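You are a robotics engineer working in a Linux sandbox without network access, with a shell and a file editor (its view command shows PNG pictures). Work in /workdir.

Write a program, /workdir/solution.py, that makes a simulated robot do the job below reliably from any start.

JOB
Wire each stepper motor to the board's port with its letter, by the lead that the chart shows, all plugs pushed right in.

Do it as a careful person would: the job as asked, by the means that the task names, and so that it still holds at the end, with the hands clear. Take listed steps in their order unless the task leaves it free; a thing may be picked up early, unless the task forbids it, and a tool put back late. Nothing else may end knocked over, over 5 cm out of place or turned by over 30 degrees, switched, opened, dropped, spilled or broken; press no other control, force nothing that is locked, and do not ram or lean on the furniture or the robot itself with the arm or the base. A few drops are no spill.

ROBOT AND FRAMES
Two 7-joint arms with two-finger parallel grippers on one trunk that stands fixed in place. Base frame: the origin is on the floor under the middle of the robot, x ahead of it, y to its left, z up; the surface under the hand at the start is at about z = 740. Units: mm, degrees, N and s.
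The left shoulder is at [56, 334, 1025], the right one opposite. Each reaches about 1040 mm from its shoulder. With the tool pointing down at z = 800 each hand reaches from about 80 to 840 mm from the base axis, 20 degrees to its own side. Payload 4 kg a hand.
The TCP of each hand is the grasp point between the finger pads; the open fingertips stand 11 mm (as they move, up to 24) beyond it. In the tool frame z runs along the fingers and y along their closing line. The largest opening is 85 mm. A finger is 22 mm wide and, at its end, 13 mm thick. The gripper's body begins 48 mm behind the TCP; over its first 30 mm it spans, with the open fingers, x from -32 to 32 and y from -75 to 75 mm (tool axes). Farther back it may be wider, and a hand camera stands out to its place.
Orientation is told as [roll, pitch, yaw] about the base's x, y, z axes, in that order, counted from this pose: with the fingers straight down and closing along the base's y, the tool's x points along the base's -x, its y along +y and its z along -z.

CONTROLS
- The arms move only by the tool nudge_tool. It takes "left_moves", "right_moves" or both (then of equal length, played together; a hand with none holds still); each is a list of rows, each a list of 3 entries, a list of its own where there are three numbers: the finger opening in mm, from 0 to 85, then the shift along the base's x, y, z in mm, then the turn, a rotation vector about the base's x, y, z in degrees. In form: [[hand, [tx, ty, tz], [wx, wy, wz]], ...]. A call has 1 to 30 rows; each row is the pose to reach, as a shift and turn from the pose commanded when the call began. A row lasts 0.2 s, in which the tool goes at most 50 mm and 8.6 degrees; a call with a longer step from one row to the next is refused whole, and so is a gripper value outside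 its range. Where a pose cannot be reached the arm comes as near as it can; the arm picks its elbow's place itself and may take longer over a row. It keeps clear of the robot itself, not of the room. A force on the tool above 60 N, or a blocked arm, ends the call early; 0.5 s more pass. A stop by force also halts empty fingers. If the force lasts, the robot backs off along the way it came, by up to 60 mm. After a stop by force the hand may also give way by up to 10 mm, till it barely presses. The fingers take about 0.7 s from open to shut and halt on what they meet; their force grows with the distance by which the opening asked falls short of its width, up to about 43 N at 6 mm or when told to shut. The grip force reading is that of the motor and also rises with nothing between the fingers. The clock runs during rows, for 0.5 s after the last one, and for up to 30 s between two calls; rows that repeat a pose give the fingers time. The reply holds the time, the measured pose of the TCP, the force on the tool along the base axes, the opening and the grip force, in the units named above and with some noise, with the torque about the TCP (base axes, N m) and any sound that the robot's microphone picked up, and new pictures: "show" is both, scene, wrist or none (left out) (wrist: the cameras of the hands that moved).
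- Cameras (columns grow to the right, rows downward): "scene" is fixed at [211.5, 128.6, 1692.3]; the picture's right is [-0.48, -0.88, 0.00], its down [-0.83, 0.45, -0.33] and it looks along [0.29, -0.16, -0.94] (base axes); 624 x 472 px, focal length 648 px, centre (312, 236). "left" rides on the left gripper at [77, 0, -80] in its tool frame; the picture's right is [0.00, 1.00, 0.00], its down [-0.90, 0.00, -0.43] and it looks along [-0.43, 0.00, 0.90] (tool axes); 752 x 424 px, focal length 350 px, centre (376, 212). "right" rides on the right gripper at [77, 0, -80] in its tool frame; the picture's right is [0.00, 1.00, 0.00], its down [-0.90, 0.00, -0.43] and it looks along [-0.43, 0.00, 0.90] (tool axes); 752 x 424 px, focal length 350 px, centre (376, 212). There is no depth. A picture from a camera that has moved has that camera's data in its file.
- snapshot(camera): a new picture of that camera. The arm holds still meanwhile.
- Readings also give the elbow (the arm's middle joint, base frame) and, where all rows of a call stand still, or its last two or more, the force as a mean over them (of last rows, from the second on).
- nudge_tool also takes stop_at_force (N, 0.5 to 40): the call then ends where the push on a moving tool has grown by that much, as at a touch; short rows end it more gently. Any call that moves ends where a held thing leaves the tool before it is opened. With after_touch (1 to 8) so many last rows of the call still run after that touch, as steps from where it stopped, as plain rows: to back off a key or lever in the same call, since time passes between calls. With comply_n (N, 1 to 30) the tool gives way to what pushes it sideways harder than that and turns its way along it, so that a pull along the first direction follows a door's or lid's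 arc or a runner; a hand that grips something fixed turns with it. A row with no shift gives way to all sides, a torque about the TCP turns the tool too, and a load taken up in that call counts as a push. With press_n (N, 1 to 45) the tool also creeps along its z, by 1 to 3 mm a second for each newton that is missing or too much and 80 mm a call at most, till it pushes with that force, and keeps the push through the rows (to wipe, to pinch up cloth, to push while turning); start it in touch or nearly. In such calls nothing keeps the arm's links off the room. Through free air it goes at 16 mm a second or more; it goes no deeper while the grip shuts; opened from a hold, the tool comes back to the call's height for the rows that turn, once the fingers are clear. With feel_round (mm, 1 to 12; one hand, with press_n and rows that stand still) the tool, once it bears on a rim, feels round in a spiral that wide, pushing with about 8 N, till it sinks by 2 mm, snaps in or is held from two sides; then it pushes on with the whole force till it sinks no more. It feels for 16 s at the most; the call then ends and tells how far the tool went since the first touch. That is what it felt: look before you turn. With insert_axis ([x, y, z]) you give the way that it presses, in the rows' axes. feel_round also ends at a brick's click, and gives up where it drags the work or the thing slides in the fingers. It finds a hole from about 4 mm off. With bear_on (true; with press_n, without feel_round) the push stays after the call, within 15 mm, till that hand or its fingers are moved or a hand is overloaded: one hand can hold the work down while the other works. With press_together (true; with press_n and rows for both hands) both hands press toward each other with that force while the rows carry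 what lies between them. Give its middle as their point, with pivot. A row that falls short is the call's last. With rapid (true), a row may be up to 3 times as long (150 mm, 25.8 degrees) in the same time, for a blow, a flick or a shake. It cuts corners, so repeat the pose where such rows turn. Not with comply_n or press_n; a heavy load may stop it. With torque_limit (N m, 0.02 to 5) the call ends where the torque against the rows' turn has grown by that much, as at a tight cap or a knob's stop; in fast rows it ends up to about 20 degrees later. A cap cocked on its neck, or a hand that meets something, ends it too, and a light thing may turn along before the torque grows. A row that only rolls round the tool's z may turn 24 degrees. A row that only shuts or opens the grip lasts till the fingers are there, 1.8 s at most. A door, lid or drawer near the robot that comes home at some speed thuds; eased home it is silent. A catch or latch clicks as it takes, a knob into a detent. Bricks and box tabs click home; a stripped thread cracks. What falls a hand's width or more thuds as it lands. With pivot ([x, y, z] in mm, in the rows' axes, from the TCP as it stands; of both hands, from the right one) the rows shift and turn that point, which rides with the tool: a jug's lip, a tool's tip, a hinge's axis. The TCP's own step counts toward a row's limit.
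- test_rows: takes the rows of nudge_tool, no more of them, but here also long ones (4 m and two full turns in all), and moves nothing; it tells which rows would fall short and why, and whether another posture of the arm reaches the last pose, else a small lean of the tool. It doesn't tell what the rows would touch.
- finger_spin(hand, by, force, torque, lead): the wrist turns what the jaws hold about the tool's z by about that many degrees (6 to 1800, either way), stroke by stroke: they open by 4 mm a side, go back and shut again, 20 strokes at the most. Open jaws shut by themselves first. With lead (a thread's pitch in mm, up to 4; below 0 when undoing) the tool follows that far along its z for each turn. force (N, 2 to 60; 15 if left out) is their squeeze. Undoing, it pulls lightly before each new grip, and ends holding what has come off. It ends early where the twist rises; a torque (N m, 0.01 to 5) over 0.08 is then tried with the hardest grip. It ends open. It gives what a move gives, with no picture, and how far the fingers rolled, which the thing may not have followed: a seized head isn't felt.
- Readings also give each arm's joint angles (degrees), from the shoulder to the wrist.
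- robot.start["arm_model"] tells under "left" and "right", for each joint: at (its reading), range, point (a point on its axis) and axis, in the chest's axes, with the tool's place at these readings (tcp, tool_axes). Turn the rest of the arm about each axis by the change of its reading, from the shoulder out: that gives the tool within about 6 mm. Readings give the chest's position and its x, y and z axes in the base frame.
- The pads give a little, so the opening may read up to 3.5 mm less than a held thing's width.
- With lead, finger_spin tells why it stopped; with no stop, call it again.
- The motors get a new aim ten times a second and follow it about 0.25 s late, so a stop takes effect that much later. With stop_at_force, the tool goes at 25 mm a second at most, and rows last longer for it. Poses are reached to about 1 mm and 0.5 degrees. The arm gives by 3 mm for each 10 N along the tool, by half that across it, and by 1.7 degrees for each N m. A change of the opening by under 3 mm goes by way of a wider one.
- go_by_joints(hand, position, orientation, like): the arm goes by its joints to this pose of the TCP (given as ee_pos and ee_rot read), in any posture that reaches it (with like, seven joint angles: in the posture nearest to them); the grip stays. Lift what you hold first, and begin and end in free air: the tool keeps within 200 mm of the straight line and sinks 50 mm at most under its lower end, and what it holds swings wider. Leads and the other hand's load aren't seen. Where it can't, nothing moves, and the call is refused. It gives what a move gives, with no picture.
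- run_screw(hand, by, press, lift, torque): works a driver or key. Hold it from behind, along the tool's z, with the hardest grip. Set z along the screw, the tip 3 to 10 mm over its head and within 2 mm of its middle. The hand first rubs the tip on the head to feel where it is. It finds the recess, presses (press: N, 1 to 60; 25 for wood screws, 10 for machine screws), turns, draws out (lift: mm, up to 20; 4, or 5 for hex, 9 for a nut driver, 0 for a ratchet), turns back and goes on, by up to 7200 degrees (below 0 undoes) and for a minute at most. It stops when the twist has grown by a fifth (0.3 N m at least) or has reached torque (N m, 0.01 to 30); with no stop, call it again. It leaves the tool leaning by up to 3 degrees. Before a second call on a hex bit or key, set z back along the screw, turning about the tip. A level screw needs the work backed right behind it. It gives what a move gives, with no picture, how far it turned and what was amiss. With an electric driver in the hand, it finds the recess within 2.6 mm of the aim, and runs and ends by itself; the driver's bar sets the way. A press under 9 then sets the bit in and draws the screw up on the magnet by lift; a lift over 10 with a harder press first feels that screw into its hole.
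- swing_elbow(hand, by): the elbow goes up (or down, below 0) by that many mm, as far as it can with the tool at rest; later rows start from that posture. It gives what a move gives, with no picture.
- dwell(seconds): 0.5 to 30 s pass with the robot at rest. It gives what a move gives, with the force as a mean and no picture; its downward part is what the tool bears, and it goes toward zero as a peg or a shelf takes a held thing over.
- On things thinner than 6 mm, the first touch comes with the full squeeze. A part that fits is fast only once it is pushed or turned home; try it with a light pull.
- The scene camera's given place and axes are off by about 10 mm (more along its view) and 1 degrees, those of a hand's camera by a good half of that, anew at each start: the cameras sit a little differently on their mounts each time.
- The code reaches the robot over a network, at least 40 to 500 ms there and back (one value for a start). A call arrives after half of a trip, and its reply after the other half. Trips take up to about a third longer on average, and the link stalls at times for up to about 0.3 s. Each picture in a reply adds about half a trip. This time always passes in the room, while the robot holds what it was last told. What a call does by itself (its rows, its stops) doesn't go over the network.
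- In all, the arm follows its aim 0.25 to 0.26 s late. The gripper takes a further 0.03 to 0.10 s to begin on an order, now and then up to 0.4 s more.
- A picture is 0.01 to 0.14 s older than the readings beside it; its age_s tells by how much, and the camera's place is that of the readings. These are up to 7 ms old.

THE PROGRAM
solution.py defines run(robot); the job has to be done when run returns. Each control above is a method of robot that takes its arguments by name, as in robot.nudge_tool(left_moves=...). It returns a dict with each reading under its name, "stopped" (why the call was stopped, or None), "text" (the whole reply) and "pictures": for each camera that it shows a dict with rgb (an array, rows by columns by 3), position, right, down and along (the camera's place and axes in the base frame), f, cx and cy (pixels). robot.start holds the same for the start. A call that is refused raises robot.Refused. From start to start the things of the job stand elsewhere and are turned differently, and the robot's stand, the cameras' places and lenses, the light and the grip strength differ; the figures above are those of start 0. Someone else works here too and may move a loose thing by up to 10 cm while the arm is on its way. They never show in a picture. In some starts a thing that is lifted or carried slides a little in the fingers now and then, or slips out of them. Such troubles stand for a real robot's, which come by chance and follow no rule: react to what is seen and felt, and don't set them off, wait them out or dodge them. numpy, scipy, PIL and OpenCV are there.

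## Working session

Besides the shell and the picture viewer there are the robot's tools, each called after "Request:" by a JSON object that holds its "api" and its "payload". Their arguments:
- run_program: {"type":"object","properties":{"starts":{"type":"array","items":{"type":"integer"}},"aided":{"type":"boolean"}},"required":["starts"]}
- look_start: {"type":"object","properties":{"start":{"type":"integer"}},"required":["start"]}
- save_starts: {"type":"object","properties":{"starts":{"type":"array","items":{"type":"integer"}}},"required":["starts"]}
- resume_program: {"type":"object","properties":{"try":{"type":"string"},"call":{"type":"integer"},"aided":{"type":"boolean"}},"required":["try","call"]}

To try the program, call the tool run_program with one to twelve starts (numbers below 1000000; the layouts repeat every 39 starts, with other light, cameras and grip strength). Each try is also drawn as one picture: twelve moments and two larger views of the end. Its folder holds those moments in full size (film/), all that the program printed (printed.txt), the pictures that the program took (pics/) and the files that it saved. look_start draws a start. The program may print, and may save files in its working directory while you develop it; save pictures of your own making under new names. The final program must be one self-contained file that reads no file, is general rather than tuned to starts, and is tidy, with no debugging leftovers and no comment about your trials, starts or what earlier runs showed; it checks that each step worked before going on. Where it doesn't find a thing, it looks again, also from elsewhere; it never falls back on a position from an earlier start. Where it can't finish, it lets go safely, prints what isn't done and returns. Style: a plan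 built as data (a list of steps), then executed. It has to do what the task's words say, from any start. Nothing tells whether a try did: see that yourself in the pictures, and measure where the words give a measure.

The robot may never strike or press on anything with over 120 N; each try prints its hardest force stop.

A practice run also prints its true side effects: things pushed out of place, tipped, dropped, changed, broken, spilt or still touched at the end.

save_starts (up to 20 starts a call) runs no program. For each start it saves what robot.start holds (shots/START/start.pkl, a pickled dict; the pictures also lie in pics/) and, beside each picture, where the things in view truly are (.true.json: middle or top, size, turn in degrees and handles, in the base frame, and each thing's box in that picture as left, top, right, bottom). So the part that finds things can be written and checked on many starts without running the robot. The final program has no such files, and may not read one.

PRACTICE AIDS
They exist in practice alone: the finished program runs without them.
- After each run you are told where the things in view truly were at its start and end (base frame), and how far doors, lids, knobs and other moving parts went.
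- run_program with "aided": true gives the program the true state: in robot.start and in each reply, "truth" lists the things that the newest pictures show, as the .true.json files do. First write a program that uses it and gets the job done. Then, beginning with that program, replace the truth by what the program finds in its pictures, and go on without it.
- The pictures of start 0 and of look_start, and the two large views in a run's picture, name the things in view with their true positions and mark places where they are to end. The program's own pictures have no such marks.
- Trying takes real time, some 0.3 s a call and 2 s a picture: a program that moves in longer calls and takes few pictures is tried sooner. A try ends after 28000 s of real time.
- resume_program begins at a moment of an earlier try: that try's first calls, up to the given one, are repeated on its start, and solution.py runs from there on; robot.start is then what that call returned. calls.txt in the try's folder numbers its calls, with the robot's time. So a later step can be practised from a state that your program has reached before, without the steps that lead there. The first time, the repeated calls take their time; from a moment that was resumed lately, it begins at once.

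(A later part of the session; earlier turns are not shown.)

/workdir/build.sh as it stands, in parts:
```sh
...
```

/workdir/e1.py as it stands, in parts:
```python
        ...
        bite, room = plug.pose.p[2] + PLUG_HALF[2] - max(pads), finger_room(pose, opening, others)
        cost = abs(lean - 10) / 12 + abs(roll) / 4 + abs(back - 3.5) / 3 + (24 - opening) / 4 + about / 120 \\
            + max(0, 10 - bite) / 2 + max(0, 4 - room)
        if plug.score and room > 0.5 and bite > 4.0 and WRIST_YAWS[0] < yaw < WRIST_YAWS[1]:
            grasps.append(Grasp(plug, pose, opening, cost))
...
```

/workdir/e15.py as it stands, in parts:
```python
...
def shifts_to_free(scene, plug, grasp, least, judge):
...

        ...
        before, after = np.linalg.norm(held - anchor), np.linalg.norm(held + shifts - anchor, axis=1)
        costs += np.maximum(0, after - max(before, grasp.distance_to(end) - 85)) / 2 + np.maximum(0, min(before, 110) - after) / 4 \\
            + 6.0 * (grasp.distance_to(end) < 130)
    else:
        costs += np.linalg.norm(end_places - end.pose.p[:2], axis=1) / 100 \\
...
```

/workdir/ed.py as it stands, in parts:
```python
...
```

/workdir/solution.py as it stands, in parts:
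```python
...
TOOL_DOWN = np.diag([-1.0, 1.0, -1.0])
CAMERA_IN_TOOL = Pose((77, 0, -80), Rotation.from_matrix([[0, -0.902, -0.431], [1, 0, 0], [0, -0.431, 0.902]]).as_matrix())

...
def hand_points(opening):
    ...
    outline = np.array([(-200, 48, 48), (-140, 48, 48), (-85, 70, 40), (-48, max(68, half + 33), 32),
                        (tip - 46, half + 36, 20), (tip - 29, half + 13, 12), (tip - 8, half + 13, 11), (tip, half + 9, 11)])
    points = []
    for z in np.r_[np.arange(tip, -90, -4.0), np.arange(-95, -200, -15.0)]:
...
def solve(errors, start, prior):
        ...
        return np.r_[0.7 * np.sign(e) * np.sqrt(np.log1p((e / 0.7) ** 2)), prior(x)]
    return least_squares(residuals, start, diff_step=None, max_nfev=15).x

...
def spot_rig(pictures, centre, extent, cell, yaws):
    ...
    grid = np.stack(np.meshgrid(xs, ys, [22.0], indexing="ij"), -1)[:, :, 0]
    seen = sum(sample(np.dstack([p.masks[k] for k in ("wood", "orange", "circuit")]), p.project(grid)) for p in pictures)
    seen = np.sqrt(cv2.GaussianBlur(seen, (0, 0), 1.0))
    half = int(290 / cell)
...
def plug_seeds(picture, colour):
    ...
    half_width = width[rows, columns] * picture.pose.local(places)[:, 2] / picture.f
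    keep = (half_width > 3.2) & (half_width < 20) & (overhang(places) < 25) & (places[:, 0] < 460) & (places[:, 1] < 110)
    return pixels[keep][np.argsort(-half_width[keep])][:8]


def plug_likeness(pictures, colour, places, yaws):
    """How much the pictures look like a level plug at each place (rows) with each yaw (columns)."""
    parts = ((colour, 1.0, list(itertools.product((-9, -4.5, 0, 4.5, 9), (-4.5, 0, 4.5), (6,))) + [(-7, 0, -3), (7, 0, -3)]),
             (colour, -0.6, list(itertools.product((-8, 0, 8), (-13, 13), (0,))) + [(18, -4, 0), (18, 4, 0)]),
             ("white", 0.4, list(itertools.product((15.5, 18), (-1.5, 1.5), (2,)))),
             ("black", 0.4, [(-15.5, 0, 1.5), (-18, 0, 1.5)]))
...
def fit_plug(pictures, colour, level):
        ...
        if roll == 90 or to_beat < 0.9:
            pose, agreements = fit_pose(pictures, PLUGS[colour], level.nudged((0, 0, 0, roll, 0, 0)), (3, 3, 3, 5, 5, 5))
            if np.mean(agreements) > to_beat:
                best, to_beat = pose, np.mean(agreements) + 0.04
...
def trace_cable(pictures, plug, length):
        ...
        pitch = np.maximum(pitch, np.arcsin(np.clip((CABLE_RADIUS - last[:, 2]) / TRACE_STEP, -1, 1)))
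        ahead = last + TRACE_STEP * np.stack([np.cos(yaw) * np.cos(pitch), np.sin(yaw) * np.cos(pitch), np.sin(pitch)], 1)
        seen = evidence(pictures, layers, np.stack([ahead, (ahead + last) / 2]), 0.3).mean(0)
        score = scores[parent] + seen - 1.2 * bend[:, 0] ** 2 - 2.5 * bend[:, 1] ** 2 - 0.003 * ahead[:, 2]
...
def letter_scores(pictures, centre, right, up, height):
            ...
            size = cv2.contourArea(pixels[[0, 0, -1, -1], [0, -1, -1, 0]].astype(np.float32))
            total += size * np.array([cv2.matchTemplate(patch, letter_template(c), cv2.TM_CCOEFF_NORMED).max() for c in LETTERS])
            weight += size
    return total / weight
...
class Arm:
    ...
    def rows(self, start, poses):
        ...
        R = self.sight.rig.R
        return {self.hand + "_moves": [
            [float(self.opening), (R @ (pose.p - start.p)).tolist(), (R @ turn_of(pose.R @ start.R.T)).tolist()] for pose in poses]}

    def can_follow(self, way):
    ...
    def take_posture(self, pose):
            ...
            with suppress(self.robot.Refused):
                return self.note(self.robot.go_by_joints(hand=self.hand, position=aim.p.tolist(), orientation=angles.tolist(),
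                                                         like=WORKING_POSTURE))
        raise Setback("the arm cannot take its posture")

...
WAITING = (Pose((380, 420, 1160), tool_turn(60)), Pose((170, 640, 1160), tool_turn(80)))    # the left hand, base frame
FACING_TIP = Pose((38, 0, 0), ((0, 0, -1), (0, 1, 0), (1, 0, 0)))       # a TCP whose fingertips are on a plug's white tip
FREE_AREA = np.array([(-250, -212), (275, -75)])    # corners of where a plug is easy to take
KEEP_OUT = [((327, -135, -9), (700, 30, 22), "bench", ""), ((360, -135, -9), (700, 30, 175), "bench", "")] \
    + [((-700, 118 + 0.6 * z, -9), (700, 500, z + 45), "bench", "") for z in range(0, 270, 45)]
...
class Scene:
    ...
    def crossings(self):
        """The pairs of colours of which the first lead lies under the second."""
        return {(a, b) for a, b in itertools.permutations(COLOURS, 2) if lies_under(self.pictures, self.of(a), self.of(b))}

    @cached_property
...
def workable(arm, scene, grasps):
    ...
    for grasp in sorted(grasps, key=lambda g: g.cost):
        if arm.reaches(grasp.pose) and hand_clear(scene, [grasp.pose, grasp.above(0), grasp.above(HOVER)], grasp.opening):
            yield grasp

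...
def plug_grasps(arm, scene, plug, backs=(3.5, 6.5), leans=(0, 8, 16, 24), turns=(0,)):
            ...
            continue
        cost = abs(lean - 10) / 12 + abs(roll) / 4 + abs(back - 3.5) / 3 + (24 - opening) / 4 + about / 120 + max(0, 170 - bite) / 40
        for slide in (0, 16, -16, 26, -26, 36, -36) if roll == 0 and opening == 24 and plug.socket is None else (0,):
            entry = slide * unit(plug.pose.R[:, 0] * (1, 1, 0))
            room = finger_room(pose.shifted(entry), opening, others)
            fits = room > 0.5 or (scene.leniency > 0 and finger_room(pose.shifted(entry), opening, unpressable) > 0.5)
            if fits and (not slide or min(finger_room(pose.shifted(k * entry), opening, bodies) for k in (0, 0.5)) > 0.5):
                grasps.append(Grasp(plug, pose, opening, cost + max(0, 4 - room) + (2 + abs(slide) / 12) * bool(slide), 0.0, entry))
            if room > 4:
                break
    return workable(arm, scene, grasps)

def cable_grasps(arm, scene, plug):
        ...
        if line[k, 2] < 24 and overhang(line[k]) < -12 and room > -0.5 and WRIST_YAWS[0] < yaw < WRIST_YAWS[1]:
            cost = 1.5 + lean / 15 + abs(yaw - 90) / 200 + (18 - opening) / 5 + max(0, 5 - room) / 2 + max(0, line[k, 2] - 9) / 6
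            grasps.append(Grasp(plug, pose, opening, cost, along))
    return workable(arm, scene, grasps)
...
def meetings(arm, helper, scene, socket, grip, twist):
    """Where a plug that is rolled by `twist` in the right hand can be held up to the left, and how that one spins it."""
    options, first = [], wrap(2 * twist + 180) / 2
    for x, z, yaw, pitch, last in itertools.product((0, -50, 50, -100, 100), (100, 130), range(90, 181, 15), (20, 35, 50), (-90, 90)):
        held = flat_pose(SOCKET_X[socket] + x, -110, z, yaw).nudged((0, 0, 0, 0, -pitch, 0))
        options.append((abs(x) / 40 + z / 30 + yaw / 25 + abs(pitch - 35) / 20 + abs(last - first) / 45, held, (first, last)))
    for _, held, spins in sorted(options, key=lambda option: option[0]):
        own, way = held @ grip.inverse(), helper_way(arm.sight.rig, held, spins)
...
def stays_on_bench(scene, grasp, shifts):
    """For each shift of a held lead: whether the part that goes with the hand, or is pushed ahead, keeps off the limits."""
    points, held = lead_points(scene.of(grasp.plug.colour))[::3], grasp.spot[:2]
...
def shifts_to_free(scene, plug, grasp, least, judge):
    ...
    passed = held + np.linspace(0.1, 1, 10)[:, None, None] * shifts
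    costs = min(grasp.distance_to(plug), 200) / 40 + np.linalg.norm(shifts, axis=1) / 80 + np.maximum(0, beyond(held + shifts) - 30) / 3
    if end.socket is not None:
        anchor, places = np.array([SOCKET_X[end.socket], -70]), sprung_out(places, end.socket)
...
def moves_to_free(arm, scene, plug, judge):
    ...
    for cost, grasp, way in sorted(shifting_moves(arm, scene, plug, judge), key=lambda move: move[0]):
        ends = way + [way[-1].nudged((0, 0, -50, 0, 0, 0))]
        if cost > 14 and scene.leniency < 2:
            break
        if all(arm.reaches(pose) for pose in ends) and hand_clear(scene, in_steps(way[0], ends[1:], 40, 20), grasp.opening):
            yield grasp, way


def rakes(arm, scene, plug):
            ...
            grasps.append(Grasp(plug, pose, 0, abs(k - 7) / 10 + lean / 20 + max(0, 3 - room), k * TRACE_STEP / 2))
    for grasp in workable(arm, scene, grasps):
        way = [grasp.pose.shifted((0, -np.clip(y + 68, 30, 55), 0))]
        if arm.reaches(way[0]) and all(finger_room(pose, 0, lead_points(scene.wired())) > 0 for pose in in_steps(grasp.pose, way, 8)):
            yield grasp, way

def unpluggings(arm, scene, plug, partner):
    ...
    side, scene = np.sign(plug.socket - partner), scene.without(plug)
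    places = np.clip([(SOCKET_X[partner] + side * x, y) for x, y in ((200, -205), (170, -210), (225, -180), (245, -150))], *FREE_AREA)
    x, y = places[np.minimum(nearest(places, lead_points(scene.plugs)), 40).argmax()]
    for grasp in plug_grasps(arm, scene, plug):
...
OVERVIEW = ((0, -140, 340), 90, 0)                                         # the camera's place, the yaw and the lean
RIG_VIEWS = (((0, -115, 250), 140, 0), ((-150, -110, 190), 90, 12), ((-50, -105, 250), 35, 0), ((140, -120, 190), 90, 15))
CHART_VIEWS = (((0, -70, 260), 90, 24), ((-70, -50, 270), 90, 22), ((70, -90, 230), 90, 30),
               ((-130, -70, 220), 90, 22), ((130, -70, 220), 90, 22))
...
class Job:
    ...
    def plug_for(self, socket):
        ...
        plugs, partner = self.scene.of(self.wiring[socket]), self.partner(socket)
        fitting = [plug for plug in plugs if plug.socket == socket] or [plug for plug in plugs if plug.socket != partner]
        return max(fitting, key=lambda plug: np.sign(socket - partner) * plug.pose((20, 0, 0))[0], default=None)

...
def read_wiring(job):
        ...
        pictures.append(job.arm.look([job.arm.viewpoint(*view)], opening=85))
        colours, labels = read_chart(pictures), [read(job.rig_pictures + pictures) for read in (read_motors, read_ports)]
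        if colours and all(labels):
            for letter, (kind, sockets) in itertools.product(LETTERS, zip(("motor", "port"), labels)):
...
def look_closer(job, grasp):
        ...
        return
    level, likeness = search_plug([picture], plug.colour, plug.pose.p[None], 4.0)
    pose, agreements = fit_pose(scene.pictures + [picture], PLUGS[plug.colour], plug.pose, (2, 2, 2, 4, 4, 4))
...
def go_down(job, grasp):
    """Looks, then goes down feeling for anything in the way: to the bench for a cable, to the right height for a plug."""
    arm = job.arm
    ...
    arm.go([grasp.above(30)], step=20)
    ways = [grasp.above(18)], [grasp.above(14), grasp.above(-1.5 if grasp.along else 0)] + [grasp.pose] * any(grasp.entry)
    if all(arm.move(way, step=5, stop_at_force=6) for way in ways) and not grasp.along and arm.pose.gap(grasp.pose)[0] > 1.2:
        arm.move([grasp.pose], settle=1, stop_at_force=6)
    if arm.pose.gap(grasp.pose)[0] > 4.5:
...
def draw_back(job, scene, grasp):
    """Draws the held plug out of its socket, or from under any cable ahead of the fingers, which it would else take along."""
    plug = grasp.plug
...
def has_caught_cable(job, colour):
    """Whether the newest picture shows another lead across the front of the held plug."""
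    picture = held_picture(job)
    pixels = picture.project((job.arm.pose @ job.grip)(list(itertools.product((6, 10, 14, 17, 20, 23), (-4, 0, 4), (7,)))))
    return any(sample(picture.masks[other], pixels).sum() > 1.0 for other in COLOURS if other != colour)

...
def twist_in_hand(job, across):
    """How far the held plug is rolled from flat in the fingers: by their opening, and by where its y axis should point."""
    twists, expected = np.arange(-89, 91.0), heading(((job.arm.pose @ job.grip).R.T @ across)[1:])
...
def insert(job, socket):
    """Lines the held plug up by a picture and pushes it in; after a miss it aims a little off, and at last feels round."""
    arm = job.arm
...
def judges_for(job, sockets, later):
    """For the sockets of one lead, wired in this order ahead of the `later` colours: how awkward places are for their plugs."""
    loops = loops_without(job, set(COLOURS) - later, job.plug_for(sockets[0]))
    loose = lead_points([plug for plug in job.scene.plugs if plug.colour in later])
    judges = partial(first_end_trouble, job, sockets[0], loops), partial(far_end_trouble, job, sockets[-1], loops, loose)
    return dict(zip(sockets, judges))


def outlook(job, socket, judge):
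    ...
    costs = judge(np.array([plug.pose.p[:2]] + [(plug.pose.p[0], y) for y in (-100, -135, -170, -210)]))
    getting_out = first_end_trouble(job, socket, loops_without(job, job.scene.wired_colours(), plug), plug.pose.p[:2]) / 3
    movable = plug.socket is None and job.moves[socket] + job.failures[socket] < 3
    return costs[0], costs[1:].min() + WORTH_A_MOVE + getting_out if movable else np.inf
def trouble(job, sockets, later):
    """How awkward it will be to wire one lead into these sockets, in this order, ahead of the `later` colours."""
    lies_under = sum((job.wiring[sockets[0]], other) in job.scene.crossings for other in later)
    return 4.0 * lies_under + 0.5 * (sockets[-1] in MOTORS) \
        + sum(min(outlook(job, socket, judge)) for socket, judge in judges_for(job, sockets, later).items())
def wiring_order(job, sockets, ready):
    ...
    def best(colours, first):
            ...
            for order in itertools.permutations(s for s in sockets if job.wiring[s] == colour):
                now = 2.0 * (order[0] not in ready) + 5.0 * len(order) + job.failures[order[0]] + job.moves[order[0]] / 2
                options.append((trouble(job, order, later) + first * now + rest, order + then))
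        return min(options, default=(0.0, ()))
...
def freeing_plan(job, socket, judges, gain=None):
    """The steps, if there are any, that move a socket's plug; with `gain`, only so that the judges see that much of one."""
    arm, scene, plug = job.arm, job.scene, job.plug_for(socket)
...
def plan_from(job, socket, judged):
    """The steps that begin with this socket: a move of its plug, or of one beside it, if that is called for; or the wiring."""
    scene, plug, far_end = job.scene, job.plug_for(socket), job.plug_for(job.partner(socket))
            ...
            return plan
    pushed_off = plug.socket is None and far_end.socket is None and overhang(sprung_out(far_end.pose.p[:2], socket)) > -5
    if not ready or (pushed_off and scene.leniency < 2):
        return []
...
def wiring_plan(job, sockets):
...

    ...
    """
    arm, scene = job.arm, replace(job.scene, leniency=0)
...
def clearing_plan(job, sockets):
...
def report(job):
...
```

```bash
cd /workdir && cat > e30.py <<'EOF'
from ed import sub
C,D,E,F,G,H,I,J=[f"src/{n}.py" for n in "c_model d_fit e_leads f_read g_arm h_grasp i_steps j_plan".split()]
sub(C,'''CAMERA_IN_TOOL = Pose((77, 0, -80), Rotation.from_matrix([[0, -0.902, -0.431], [1, 0, 0], [0, -0.431, 0.902]]).as_matrix())''',
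'''CAMERA_AXES = [[0, -0.902, -0.431], [1, 0, 0], [0, -0.431, 0.902]]
CAMERA_IN_TOOL = Pose((77, 0, -80), Rotation.from_matrix(CAMERA_AXES).as_matrix())''')
sub(C,'''(tip - 29, half + 13, 12), (tip - 8, half + 13, 11), (tip, half + 9, 11)])''',
'''(tip - 29, half + 13, 12), (tip - 8, half + 13, 11),
                        (tip, half + 9, 11)])''')
sub(D,'''    seen = sum(sample(np.dstack([p.masks[k] for k in ("wood", "orange", "circuit")]), p.project(grid)) for p in pictures)
''','''    materials = "wood", "orange", "circuit"
    seen = sum(sample(np.dstack([p.masks[name] for name in materials]), p.project(grid)) for p in pictures)
''')
sub(D,'''start, diff_step=None, max_nfev=15''','''start, max_nfev=15''')
sub(E,'''    keep = (half_width > 3.2) & (half_width < 20) & (overhang(places) < 25) & (places[:, 0] < 460) & (places[:, 1] < 110)
''','''    keep = (half_width > 3.2) & (half_width < 20)
    keep &= (overhang(places) < 25) & (places[:, 0] < 460) & (places[:, 1] < 110)
''')
sub(E,'''    parts = ((colour, 1.0, list(itertools.product((-9, -4.5, 0, 4.5, 9), (-4.5, 0, 4.5), (6,))) + [(-7, 0, -3), (7, 0, -3)]),
             (colour, -0.6, list(itertools.product((-8, 0, 8), (-13, 13), (0,))) + [(18, -4, 0), (18, 4, 0)]),
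''','''    body = list(itertools.product((-9, -4.5, 0, 4.5, 9), (-4.5, 0, 4.5), (6,))) + [(-7, 0, -3), (7, 0, -3)]
    beside = list(itertools.product((-8, 0, 8), (-13, 13), (0,))) + [(18, -4, 0), (18, 4, 0)]
    parts = ((colour, 1.0, body), (colour, -0.6, beside),
''')
sub(E,'''            pose, agreements = fit_pose(pictures, PLUGS[colour], level.nudged((0, 0, 0, roll, 0, 0)), (3, 3, 3, 5, 5, 5))
''','''            rolled = level.nudged((0, 0, 0, roll, 0, 0))
            pose, agreements = fit_pose(pictures, PLUGS[colour], rolled, (3, 3, 3, 5, 5, 5))
''')
sub(E,'''        ahead = last + TRACE_STEP * np.stack([np.cos(yaw) * np.cos(pitch), np.sin(yaw) * np.cos(pitch), np.sin(pitch)], 1)
''','''        ahead = last + TRACE_STEP * np.c_[np.cos(yaw) * np.cos(pitch), np.sin(yaw) * np.cos(pitch), np.sin(pitch)]
''')
sub(F,'''            total += size * np.array([cv2.matchTemplate(patch, letter_template(c), cv2.TM_CCOEFF_NORMED).max() for c in LETTERS])
''','''            matches = [cv2.matchTemplate(patch, letter_template(c), cv2.TM_CCOEFF_NORMED).max() for c in LETTERS]
            total += size * np.array(matches)
''')
sub(G,'''        return {self.hand + "_moves": [
            [float(self.opening), (R @ (pose.p - start.p)).tolist(), (R @ turn_of(pose.R @ start.R.T)).tolist()] for pose in poses]}
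''','''        changes = [(R @ (pose.p - start.p), R @ turn_of(pose.R @ start.R.T)) for pose in poses]
        return {self.hand + "_moves": [[float(self.opening), shift.tolist(), spin.tolist()] for shift, spin in changes]}
''')
sub(G,'''                return self.note(self.robot.go_by_joints(hand=self.hand, position=aim.p.tolist(), orientation=angles.tolist(),
                                                         like=WORKING_POSTURE))
''','''                return self.note(self.robot.go_by_joints(hand=self.hand, position=aim.p.tolist(),
                                                         orientation=angles.tolist(), like=WORKING_POSTURE))
''')
sub(H,'''FACING_TIP = Pose((38, 0, 0), ((0, 0, -1), (0, 1, 0), (1, 0, 0)))       # a TCP whose fingertips are on a plug's white tip''',
'''FACING_TIP = Pose((38, 0, 0), ((0, 0, -1), (0, 1, 0), (1, 0, 0)))    # a TCP whose fingertips are on a plug's white tip''')
sub(H,'''        return {(a, b) for a, b in itertools.permutations(COLOURS, 2) if lies_under(self.pictures, self.of(a), self.of(b))}
''','''        pairs = itertools.permutations(COLOURS, 2)
        return {(a, b) for a, b in pairs if lies_under(self.pictures, self.of(a), self.of(b))}
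''')
sub(H,'''        if arm.reaches(grasp.pose) and hand_clear(scene, [grasp.pose, grasp.above(0), grasp.above(HOVER)], grasp.opening):
''','''        poses = [grasp.pose, grasp.above(0), grasp.above(HOVER)]
        if arm.reaches(grasp.pose) and hand_clear(scene, poses, grasp.opening):
''')
sub(H,'''        cost = abs(lean - 10) / 12 + abs(roll) / 4 + abs(back - 3.5) / 3 + (24 - opening) / 4 + about / 120 + max(0, 170 - bite) / 40
''','''        cost = abs(lean - 10) / 12 + abs(roll) / 4 + abs(back - 3.5) / 3 + (24 - opening) / 4 + about / 120 \\
            + max(0, 170 - bite) / 40
''')
sub(H,'''            room = finger_room(pose.shifted(entry), opening, others)
            fits = room > 0.5 or (scene.leniency > 0 and finger_room(pose.shifted(entry), opening, unpressable) > 0.5)
            if fits and (not slide or min(finger_room(pose.shifted(k * entry), opening, bodies) for k in (0, 0.5)) > 0.5):
                grasps.append(Grasp(plug, pose, opening, cost + max(0, 4 - room) + (2 + abs(slide) / 12) * bool(slide), 0.0, entry))
''','''            room = finger_room(pose.shifted(entry), opening, others)
            fits = room > 0.5 or (scene.leniency > 0 and finger_room(pose.shifted(entry), opening, unpressable) > 0.5)
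            passed = [pose, pose.shifted(entry / 2)] if slide else []
            if fits and all(finger_room(place, opening, bodies) > 0.5 for place in passed):
                total = cost + max(0, 4 - room) + (2 + abs(slide) / 12) * bool(slide)
                grasps.append(Grasp(plug, pose, opening, total, entry=entry))
''')
sub(H,'''            cost = 1.5 + lean / 15 + abs(yaw - 90) / 200 + (18 - opening) / 5 + max(0, 5 - room) / 2 + max(0, line[k, 2] - 9) / 6
''','''            cost = 1.5 + lean / 15 + abs(yaw - 90) / 200 + (18 - opening) / 5 + max(0, 5 - room) / 2 \\
                + max(0, line[k, 2] - 9) / 6
''')
sub(H,'''    """Where a plug that is rolled by `twist` in the right hand can be held up to the left, and how that one spins it."""
    options, first = [], wrap(2 * twist + 180) / 2
    for x, z, yaw, pitch, last in itertools.product((0, -50, 50, -100, 100), (100, 130), range(90, 181, 15), (20, 35, 50), (-90, 90)):
''','''    """Where a plug, rolled by `twist` in the right hand, can be held up to the left, and how that one spins it."""
    options, first = [], wrap(2 * twist + 180) / 2
    choices = (0, -50, 50, -100, 100), (100, 130), range(90, 181, 15), (20, 35, 50), (-90, 90)
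    for x, z, yaw, pitch, last in itertools.product(*choices):
''')
sub(H,'''        options.append((abs(x) / 40 + z / 30 + yaw / 25 + abs(pitch - 35) / 20 + abs(last - first) / 45, held, (first, last)))
''','''        cost = abs(x) / 40 + z / 30 + yaw / 25 + abs(pitch - 35) / 20 + abs(last - first) / 45
        options.append((cost, held, (first, last)))
''')
sub(H,'''    """For each shift of a held lead: whether the part that goes with the hand, or is pushed ahead, keeps off the limits."""''',
'''    """For each shift of a held lead: whether what goes with the hand, or is pushed ahead, keeps within the limits."""''')
sub(H,'''    costs = min(grasp.distance_to(plug), 200) / 40 + np.linalg.norm(shifts, axis=1) / 80 + np.maximum(0, beyond(held + shifts) - 30) / 3
''','''    costs = min(grasp.distance_to(plug), 200) / 40 + np.linalg.norm(shifts, axis=1) / 80 \\
        + np.maximum(0, beyond(held + shifts) - 30) / 3
''')
sub(H,'''        costs += np.maximum(0, after - max(before, grasp.distance_to(end) - 85)) / 2 + np.maximum(0, min(before, 110) - after) / 4 \\
            + 6.0 * (grasp.distance_to(end) < 130)
''','''        costs += np.maximum(0, after - max(before, grasp.distance_to(end) - 85)) / 2 \\
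            + np.maximum(0, min(before, 110) - after) / 4 + 6.0 * (grasp.distance_to(end) < 130)
''')
sub(H,'''        ends = way + [way[-1].nudged((0, 0, -50, 0, 0, 0))]
        if cost > 14 and scene.leniency < 2:
            break
        if all(arm.reaches(pose) for pose in ends) and hand_clear(scene, in_steps(way[0], ends[1:], 40, 20), grasp.opening):
''','''        if cost > 14 and scene.leniency < 2:
            break
        ends = way + [way[-1].nudged((0, 0, -50, 0, 0, 0))]
        if all(map(arm.reaches, ends)) and hand_clear(scene, in_steps(way[0], ends[1:], 40, 20), grasp.opening):
''')
sub(H,'''    for grasp in workable(arm, scene, grasps):
        way = [grasp.pose.shifted((0, -np.clip(y + 68, 30, 55), 0))]
        if arm.reaches(way[0]) and all(finger_room(pose, 0, lead_points(scene.wired())) > 0 for pose in in_steps(grasp.pose, way, 8)):
''','''    wired = lead_points(scene.wired())
    for grasp in workable(arm, scene, grasps):
        way = [grasp.pose.shifted((0, -np.clip(y + 68, 30, 55), 0))]
        if arm.reaches(way[0]) and all(finger_room(pose, 0, wired) > 0 for pose in in_steps(grasp.pose, way, 8)):
''')
sub(H,'''    places = np.clip([(SOCKET_X[partner] + side * x, y) for x, y in ((200, -205), (170, -210), (225, -180), (245, -150))], *FREE_AREA)
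''','''    places = np.clip([(SOCKET_X[partner] + side * x, y) for x, y in SLACK_PLACES], *FREE_AREA)
''')
sub(H,'''KEEP_OUT = [''','''SLACK_PLACES = ((200, -205), (170, -210), (225, -180), (245, -150))    # of a loose plug, from its other end's socket
KEEP_OUT = [''')
sub(I,'''RIG_VIEWS = (((0, -115, 250), 140, 0), ((-150, -110, 190), 90, 12), ((-50, -105, 250), 35, 0), ((140, -120, 190), 90, 15))''',
'''RIG_VIEWS = (((0, -115, 250), 140, 0), ((-150, -110, 190), 90, 12), ((-50, -105, 250), 35, 0),
             ((140, -120, 190), 90, 15))''')
sub(I,'''        fitting = [plug for plug in plugs if plug.socket == socket] or [plug for plug in plugs if plug.socket != partner]
''','''        fitting = [p for p in plugs if p.socket == socket] or [p for p in plugs if p.socket != partner]
''')
sub(I,'''        colours, labels = read_chart(pictures), [read(job.rig_pictures + pictures) for read in (read_motors, read_ports)]
''','''        colours = read_chart(pictures)
        labels = [read(job.rig_pictures + pictures) for read in (read_motors, read_ports)]
''')
sub(I,'''    level, likeness = search_plug([picture]''','''    _, likeness = search_plug([picture]''')
sub(I,'''np.round(level.gap(plug.pose), 1), ''','')
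sub(I,'''    """Looks, then goes down feeling for anything in the way: to the bench for a cable, to the right height for a plug."""''',
'''    """Looks, then goes down feeling for anything in the way: to the bench for a cable, to its height for a plug."""''')
sub(I,'''    ways = [grasp.above(18)], [grasp.above(14), grasp.above(-1.5 if grasp.along else 0)] + [grasp.pose] * any(grasp.entry)
    if all(arm.move(way, step=5, stop_at_force=6) for way in ways) and not grasp.along and arm.pose.gap(grasp.pose)[0] > 1.2:
''','''    down = [grasp.above(14), grasp.above(-1.5 if grasp.along else 0)] + [grasp.pose] * any(grasp.entry)
    untouched = all(arm.move(way, step=5, stop_at_force=6) for way in ([grasp.above(18)], down))
    if untouched and not grasp.along and arm.pose.gap(grasp.pose)[0] > 1.2:
''')
sub(I,'''    """Draws the held plug out of its socket, or from under any cable ahead of the fingers, which it would else take along."""''',
'''    """Draws the held plug out of its socket, or from under a cable ahead of the fingers that it would take along."""''')
sub(I,'''    picture = held_picture(job)
    pixels = picture.project((job.arm.pose @ job.grip)(list(itertools.product((6, 10, 14, 17, 20, 23), (-4, 0, 4), (7,)))))
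''','''    picture, front = held_picture(job), list(itertools.product((6, 10, 14, 17, 20, 23), (-4, 0, 4), (7,)))
    pixels = picture.project((job.arm.pose @ job.grip)(front))
''')
sub(I,'''    """How far the held plug is rolled from flat in the fingers: by their opening, and by where its y axis should point."""''',
'''    """How far the held plug is rolled from flat in the fingers: by their opening, and by where its y should point."""''')
sub(I,'''    """Lines the held plug up by a picture and pushes it in; after a miss it aims a little off, and at last feels round."""''',
'''    """Lines the held plug up by a picture and pushes it in; after a miss it aims aside, and at last feels round."""''')
sub(J,'''    """For the sockets of one lead, wired in this order ahead of the `later` colours: how awkward places are for their plugs."""''',
'''    """For a lead's sockets, wired in this order ahead of the `later` colours: how awkward places are for each plug."""''')
sub(J,'''    judges = partial(first_end_trouble, job, sockets[0], loops), partial(far_end_trouble, job, sockets[-1], loops, loose)
    return dict(zip(sockets, judges))
''','''    first = partial(first_end_trouble, job, sockets[0], loops)
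    second = partial(far_end_trouble, job, sockets[-1], loops, loose)
    return dict(zip(sockets, (first, second)))
''')
sub(J,'''    getting_out = first_end_trouble(job, socket, loops_without(job, job.scene.wired_colours(), plug), plug.pose.p[:2]) / 3
''','''    loops = loops_without(job, job.scene.wired_colours(), plug)
    getting_out = first_end_trouble(job, socket, loops, plug.pose.p[:2]) / 3
''')
sub(J,'''                now = 2.0 * (order[0] not in ready) + 5.0 * len(order) + job.failures[order[0]] + job.moves[order[0]] / 2
''','''                now = 2.0 * (order[0] not in ready) + 5.0 * len(order) \\
                    + job.failures[order[0]] + job.moves[order[0]] / 2
''')
sub(J,'''    """The steps, if there are any, that move a socket's plug; with `gain`, only so that the judges see that much of one."""''',
'''    """The steps, if any, that move a socket's plug; with `gain`, only to where the judges find it so much better."""''')
sub(J,'''    """The steps that begin with this socket: a move of its plug, or of one beside it, if that is called for; or the wiring."""''',
'''    """The steps that begin with this socket: a move of its plug or a neighbour where called for, else the wiring."""''')
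sub(J,'''    pushed_off = plug.socket is None and far_end.socket is None and overhang(sprung_out(far_end.pose.p[:2], socket)) > -5
''','''    both_loose = plug.socket is None and far_end.socket is None
    pushed_off = both_loose and overhang(sprung_out(far_end.pose.p[:2], socket)) > -5
''')
sub(J,'''    Plugs that hang over the edge, lie against the rig or where loops will fall are moved first.  After that the plan begins
    with the first socket that can be worked on; other cables are pressed on only to finish a lead or as a last resort.
''','''    Plugs that hang over the edge, lie against the rig or where loops will fall are moved first.  After that the plan
    begins with the first socket that can be worked on; other cables are pressed on only to finish a lead or as a last
    resort.
''')
sub(J,'''            pairs.append((nearest(np.r_[plug.pose([(20, 0, 0), (0, 0, 0)]), plug.cable[:5]], lead_points([other])).mean(), socket, other))
''','''            trapped = np.r_[plug.pose([(20, 0, 0), (0, 0, 0)]), plug.cable[:5]]
            pairs.append((nearest(trapped, lead_points([other])).mean(), socket, other))
''')
sub(J,'''            print(step.action.__name__, *(f"({job.names[socket]})" for socket in step.arguments[:1]), "failed:", setback)
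''','''            where = [f"({job.names[socket]})" for socket in step.arguments[:1]]
            print(step.action.__name__, *where, "failed:", setback)
''')
sub(J,'''        print("Not done:", ", ".join(f"the {job.wiring[socket]} plug in {job.names[socket]}" for socket in open_sockets(job)))
''','''        print("Not done:", ", ".join(f"the {job.wiring[s]} plug in {job.names[s]}" for s in open_sockets(job)))
''')
sub(J,'''    lies_under = sum((job.wiring[sockets[0]], other) in job.scene.crossings for other in later)
    return 4.0 * lies_under''','''    on_top = sum((job.wiring[sockets[0]], other) in job.scene.crossings for other in later)
    return 4.0 * on_top''')
EOF
python3 e30.py && ./build.sh final && awk 'length>120 {print FNR": "$0}' solution.py; python3 -m pyflakes solution.py 2>&1 | head; cat off.py; ls runs | tail -20
```

```text
1902 solution.py
python3.13: No module named pyflakes
# offline helpers: job_at(RUN, pics)
from lib import *
import lib
W=dict(enumerate("blue red red green blue yellow yellow green".split()))
class FakeRobot:
    start=start_data(0)
    class Refused(Exception): pass
def job_at(run,ks):
    S,P,fs=load_run('runs/'+run); job=Job(Arm(FakeRobot(),'right',S),Arm(FakeRobot(),'left',S),{}); job.wiring=W
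    pics=[P[k] for k in ks]; job.scene=Scene(pics,[p for c in COLOURS for p in find_plugs(pics,c)]); return job,P
def say(job,plan):
    if not plan: return 'no plan'
    k=plan[0].arguments[0]; txt='%s%d %s'%(plan[0].action.__name__[:4],k,job.plug_for(k).pose.p[:2].round().astype(int))
    if len(plan[0].arguments)>1:
        g,w=plan[0].arguments[1][0]; txt+=' by %s%d %s->%s c%s'%('' if g.plug is job.plug_for(k) else 'far',g.along,g.spot[:2].round().astype(int),w[-1]((0,0,24))[:2].round().astype(int),getattr(g,'note',[''])[0])
    return txt
030_start49
030_start52
030_start66
030_start69
031_start264
031_start265
031_start267
031_start268
031_start271
031_start272
031_start275
031_start276
031_start279
031_start282
031_start285
031_start291
032_start12
032_start6
033_start285
034_start285
```

```bash
cd /workdir && ./build.sh dev
```

```text
1976 solution.py
```

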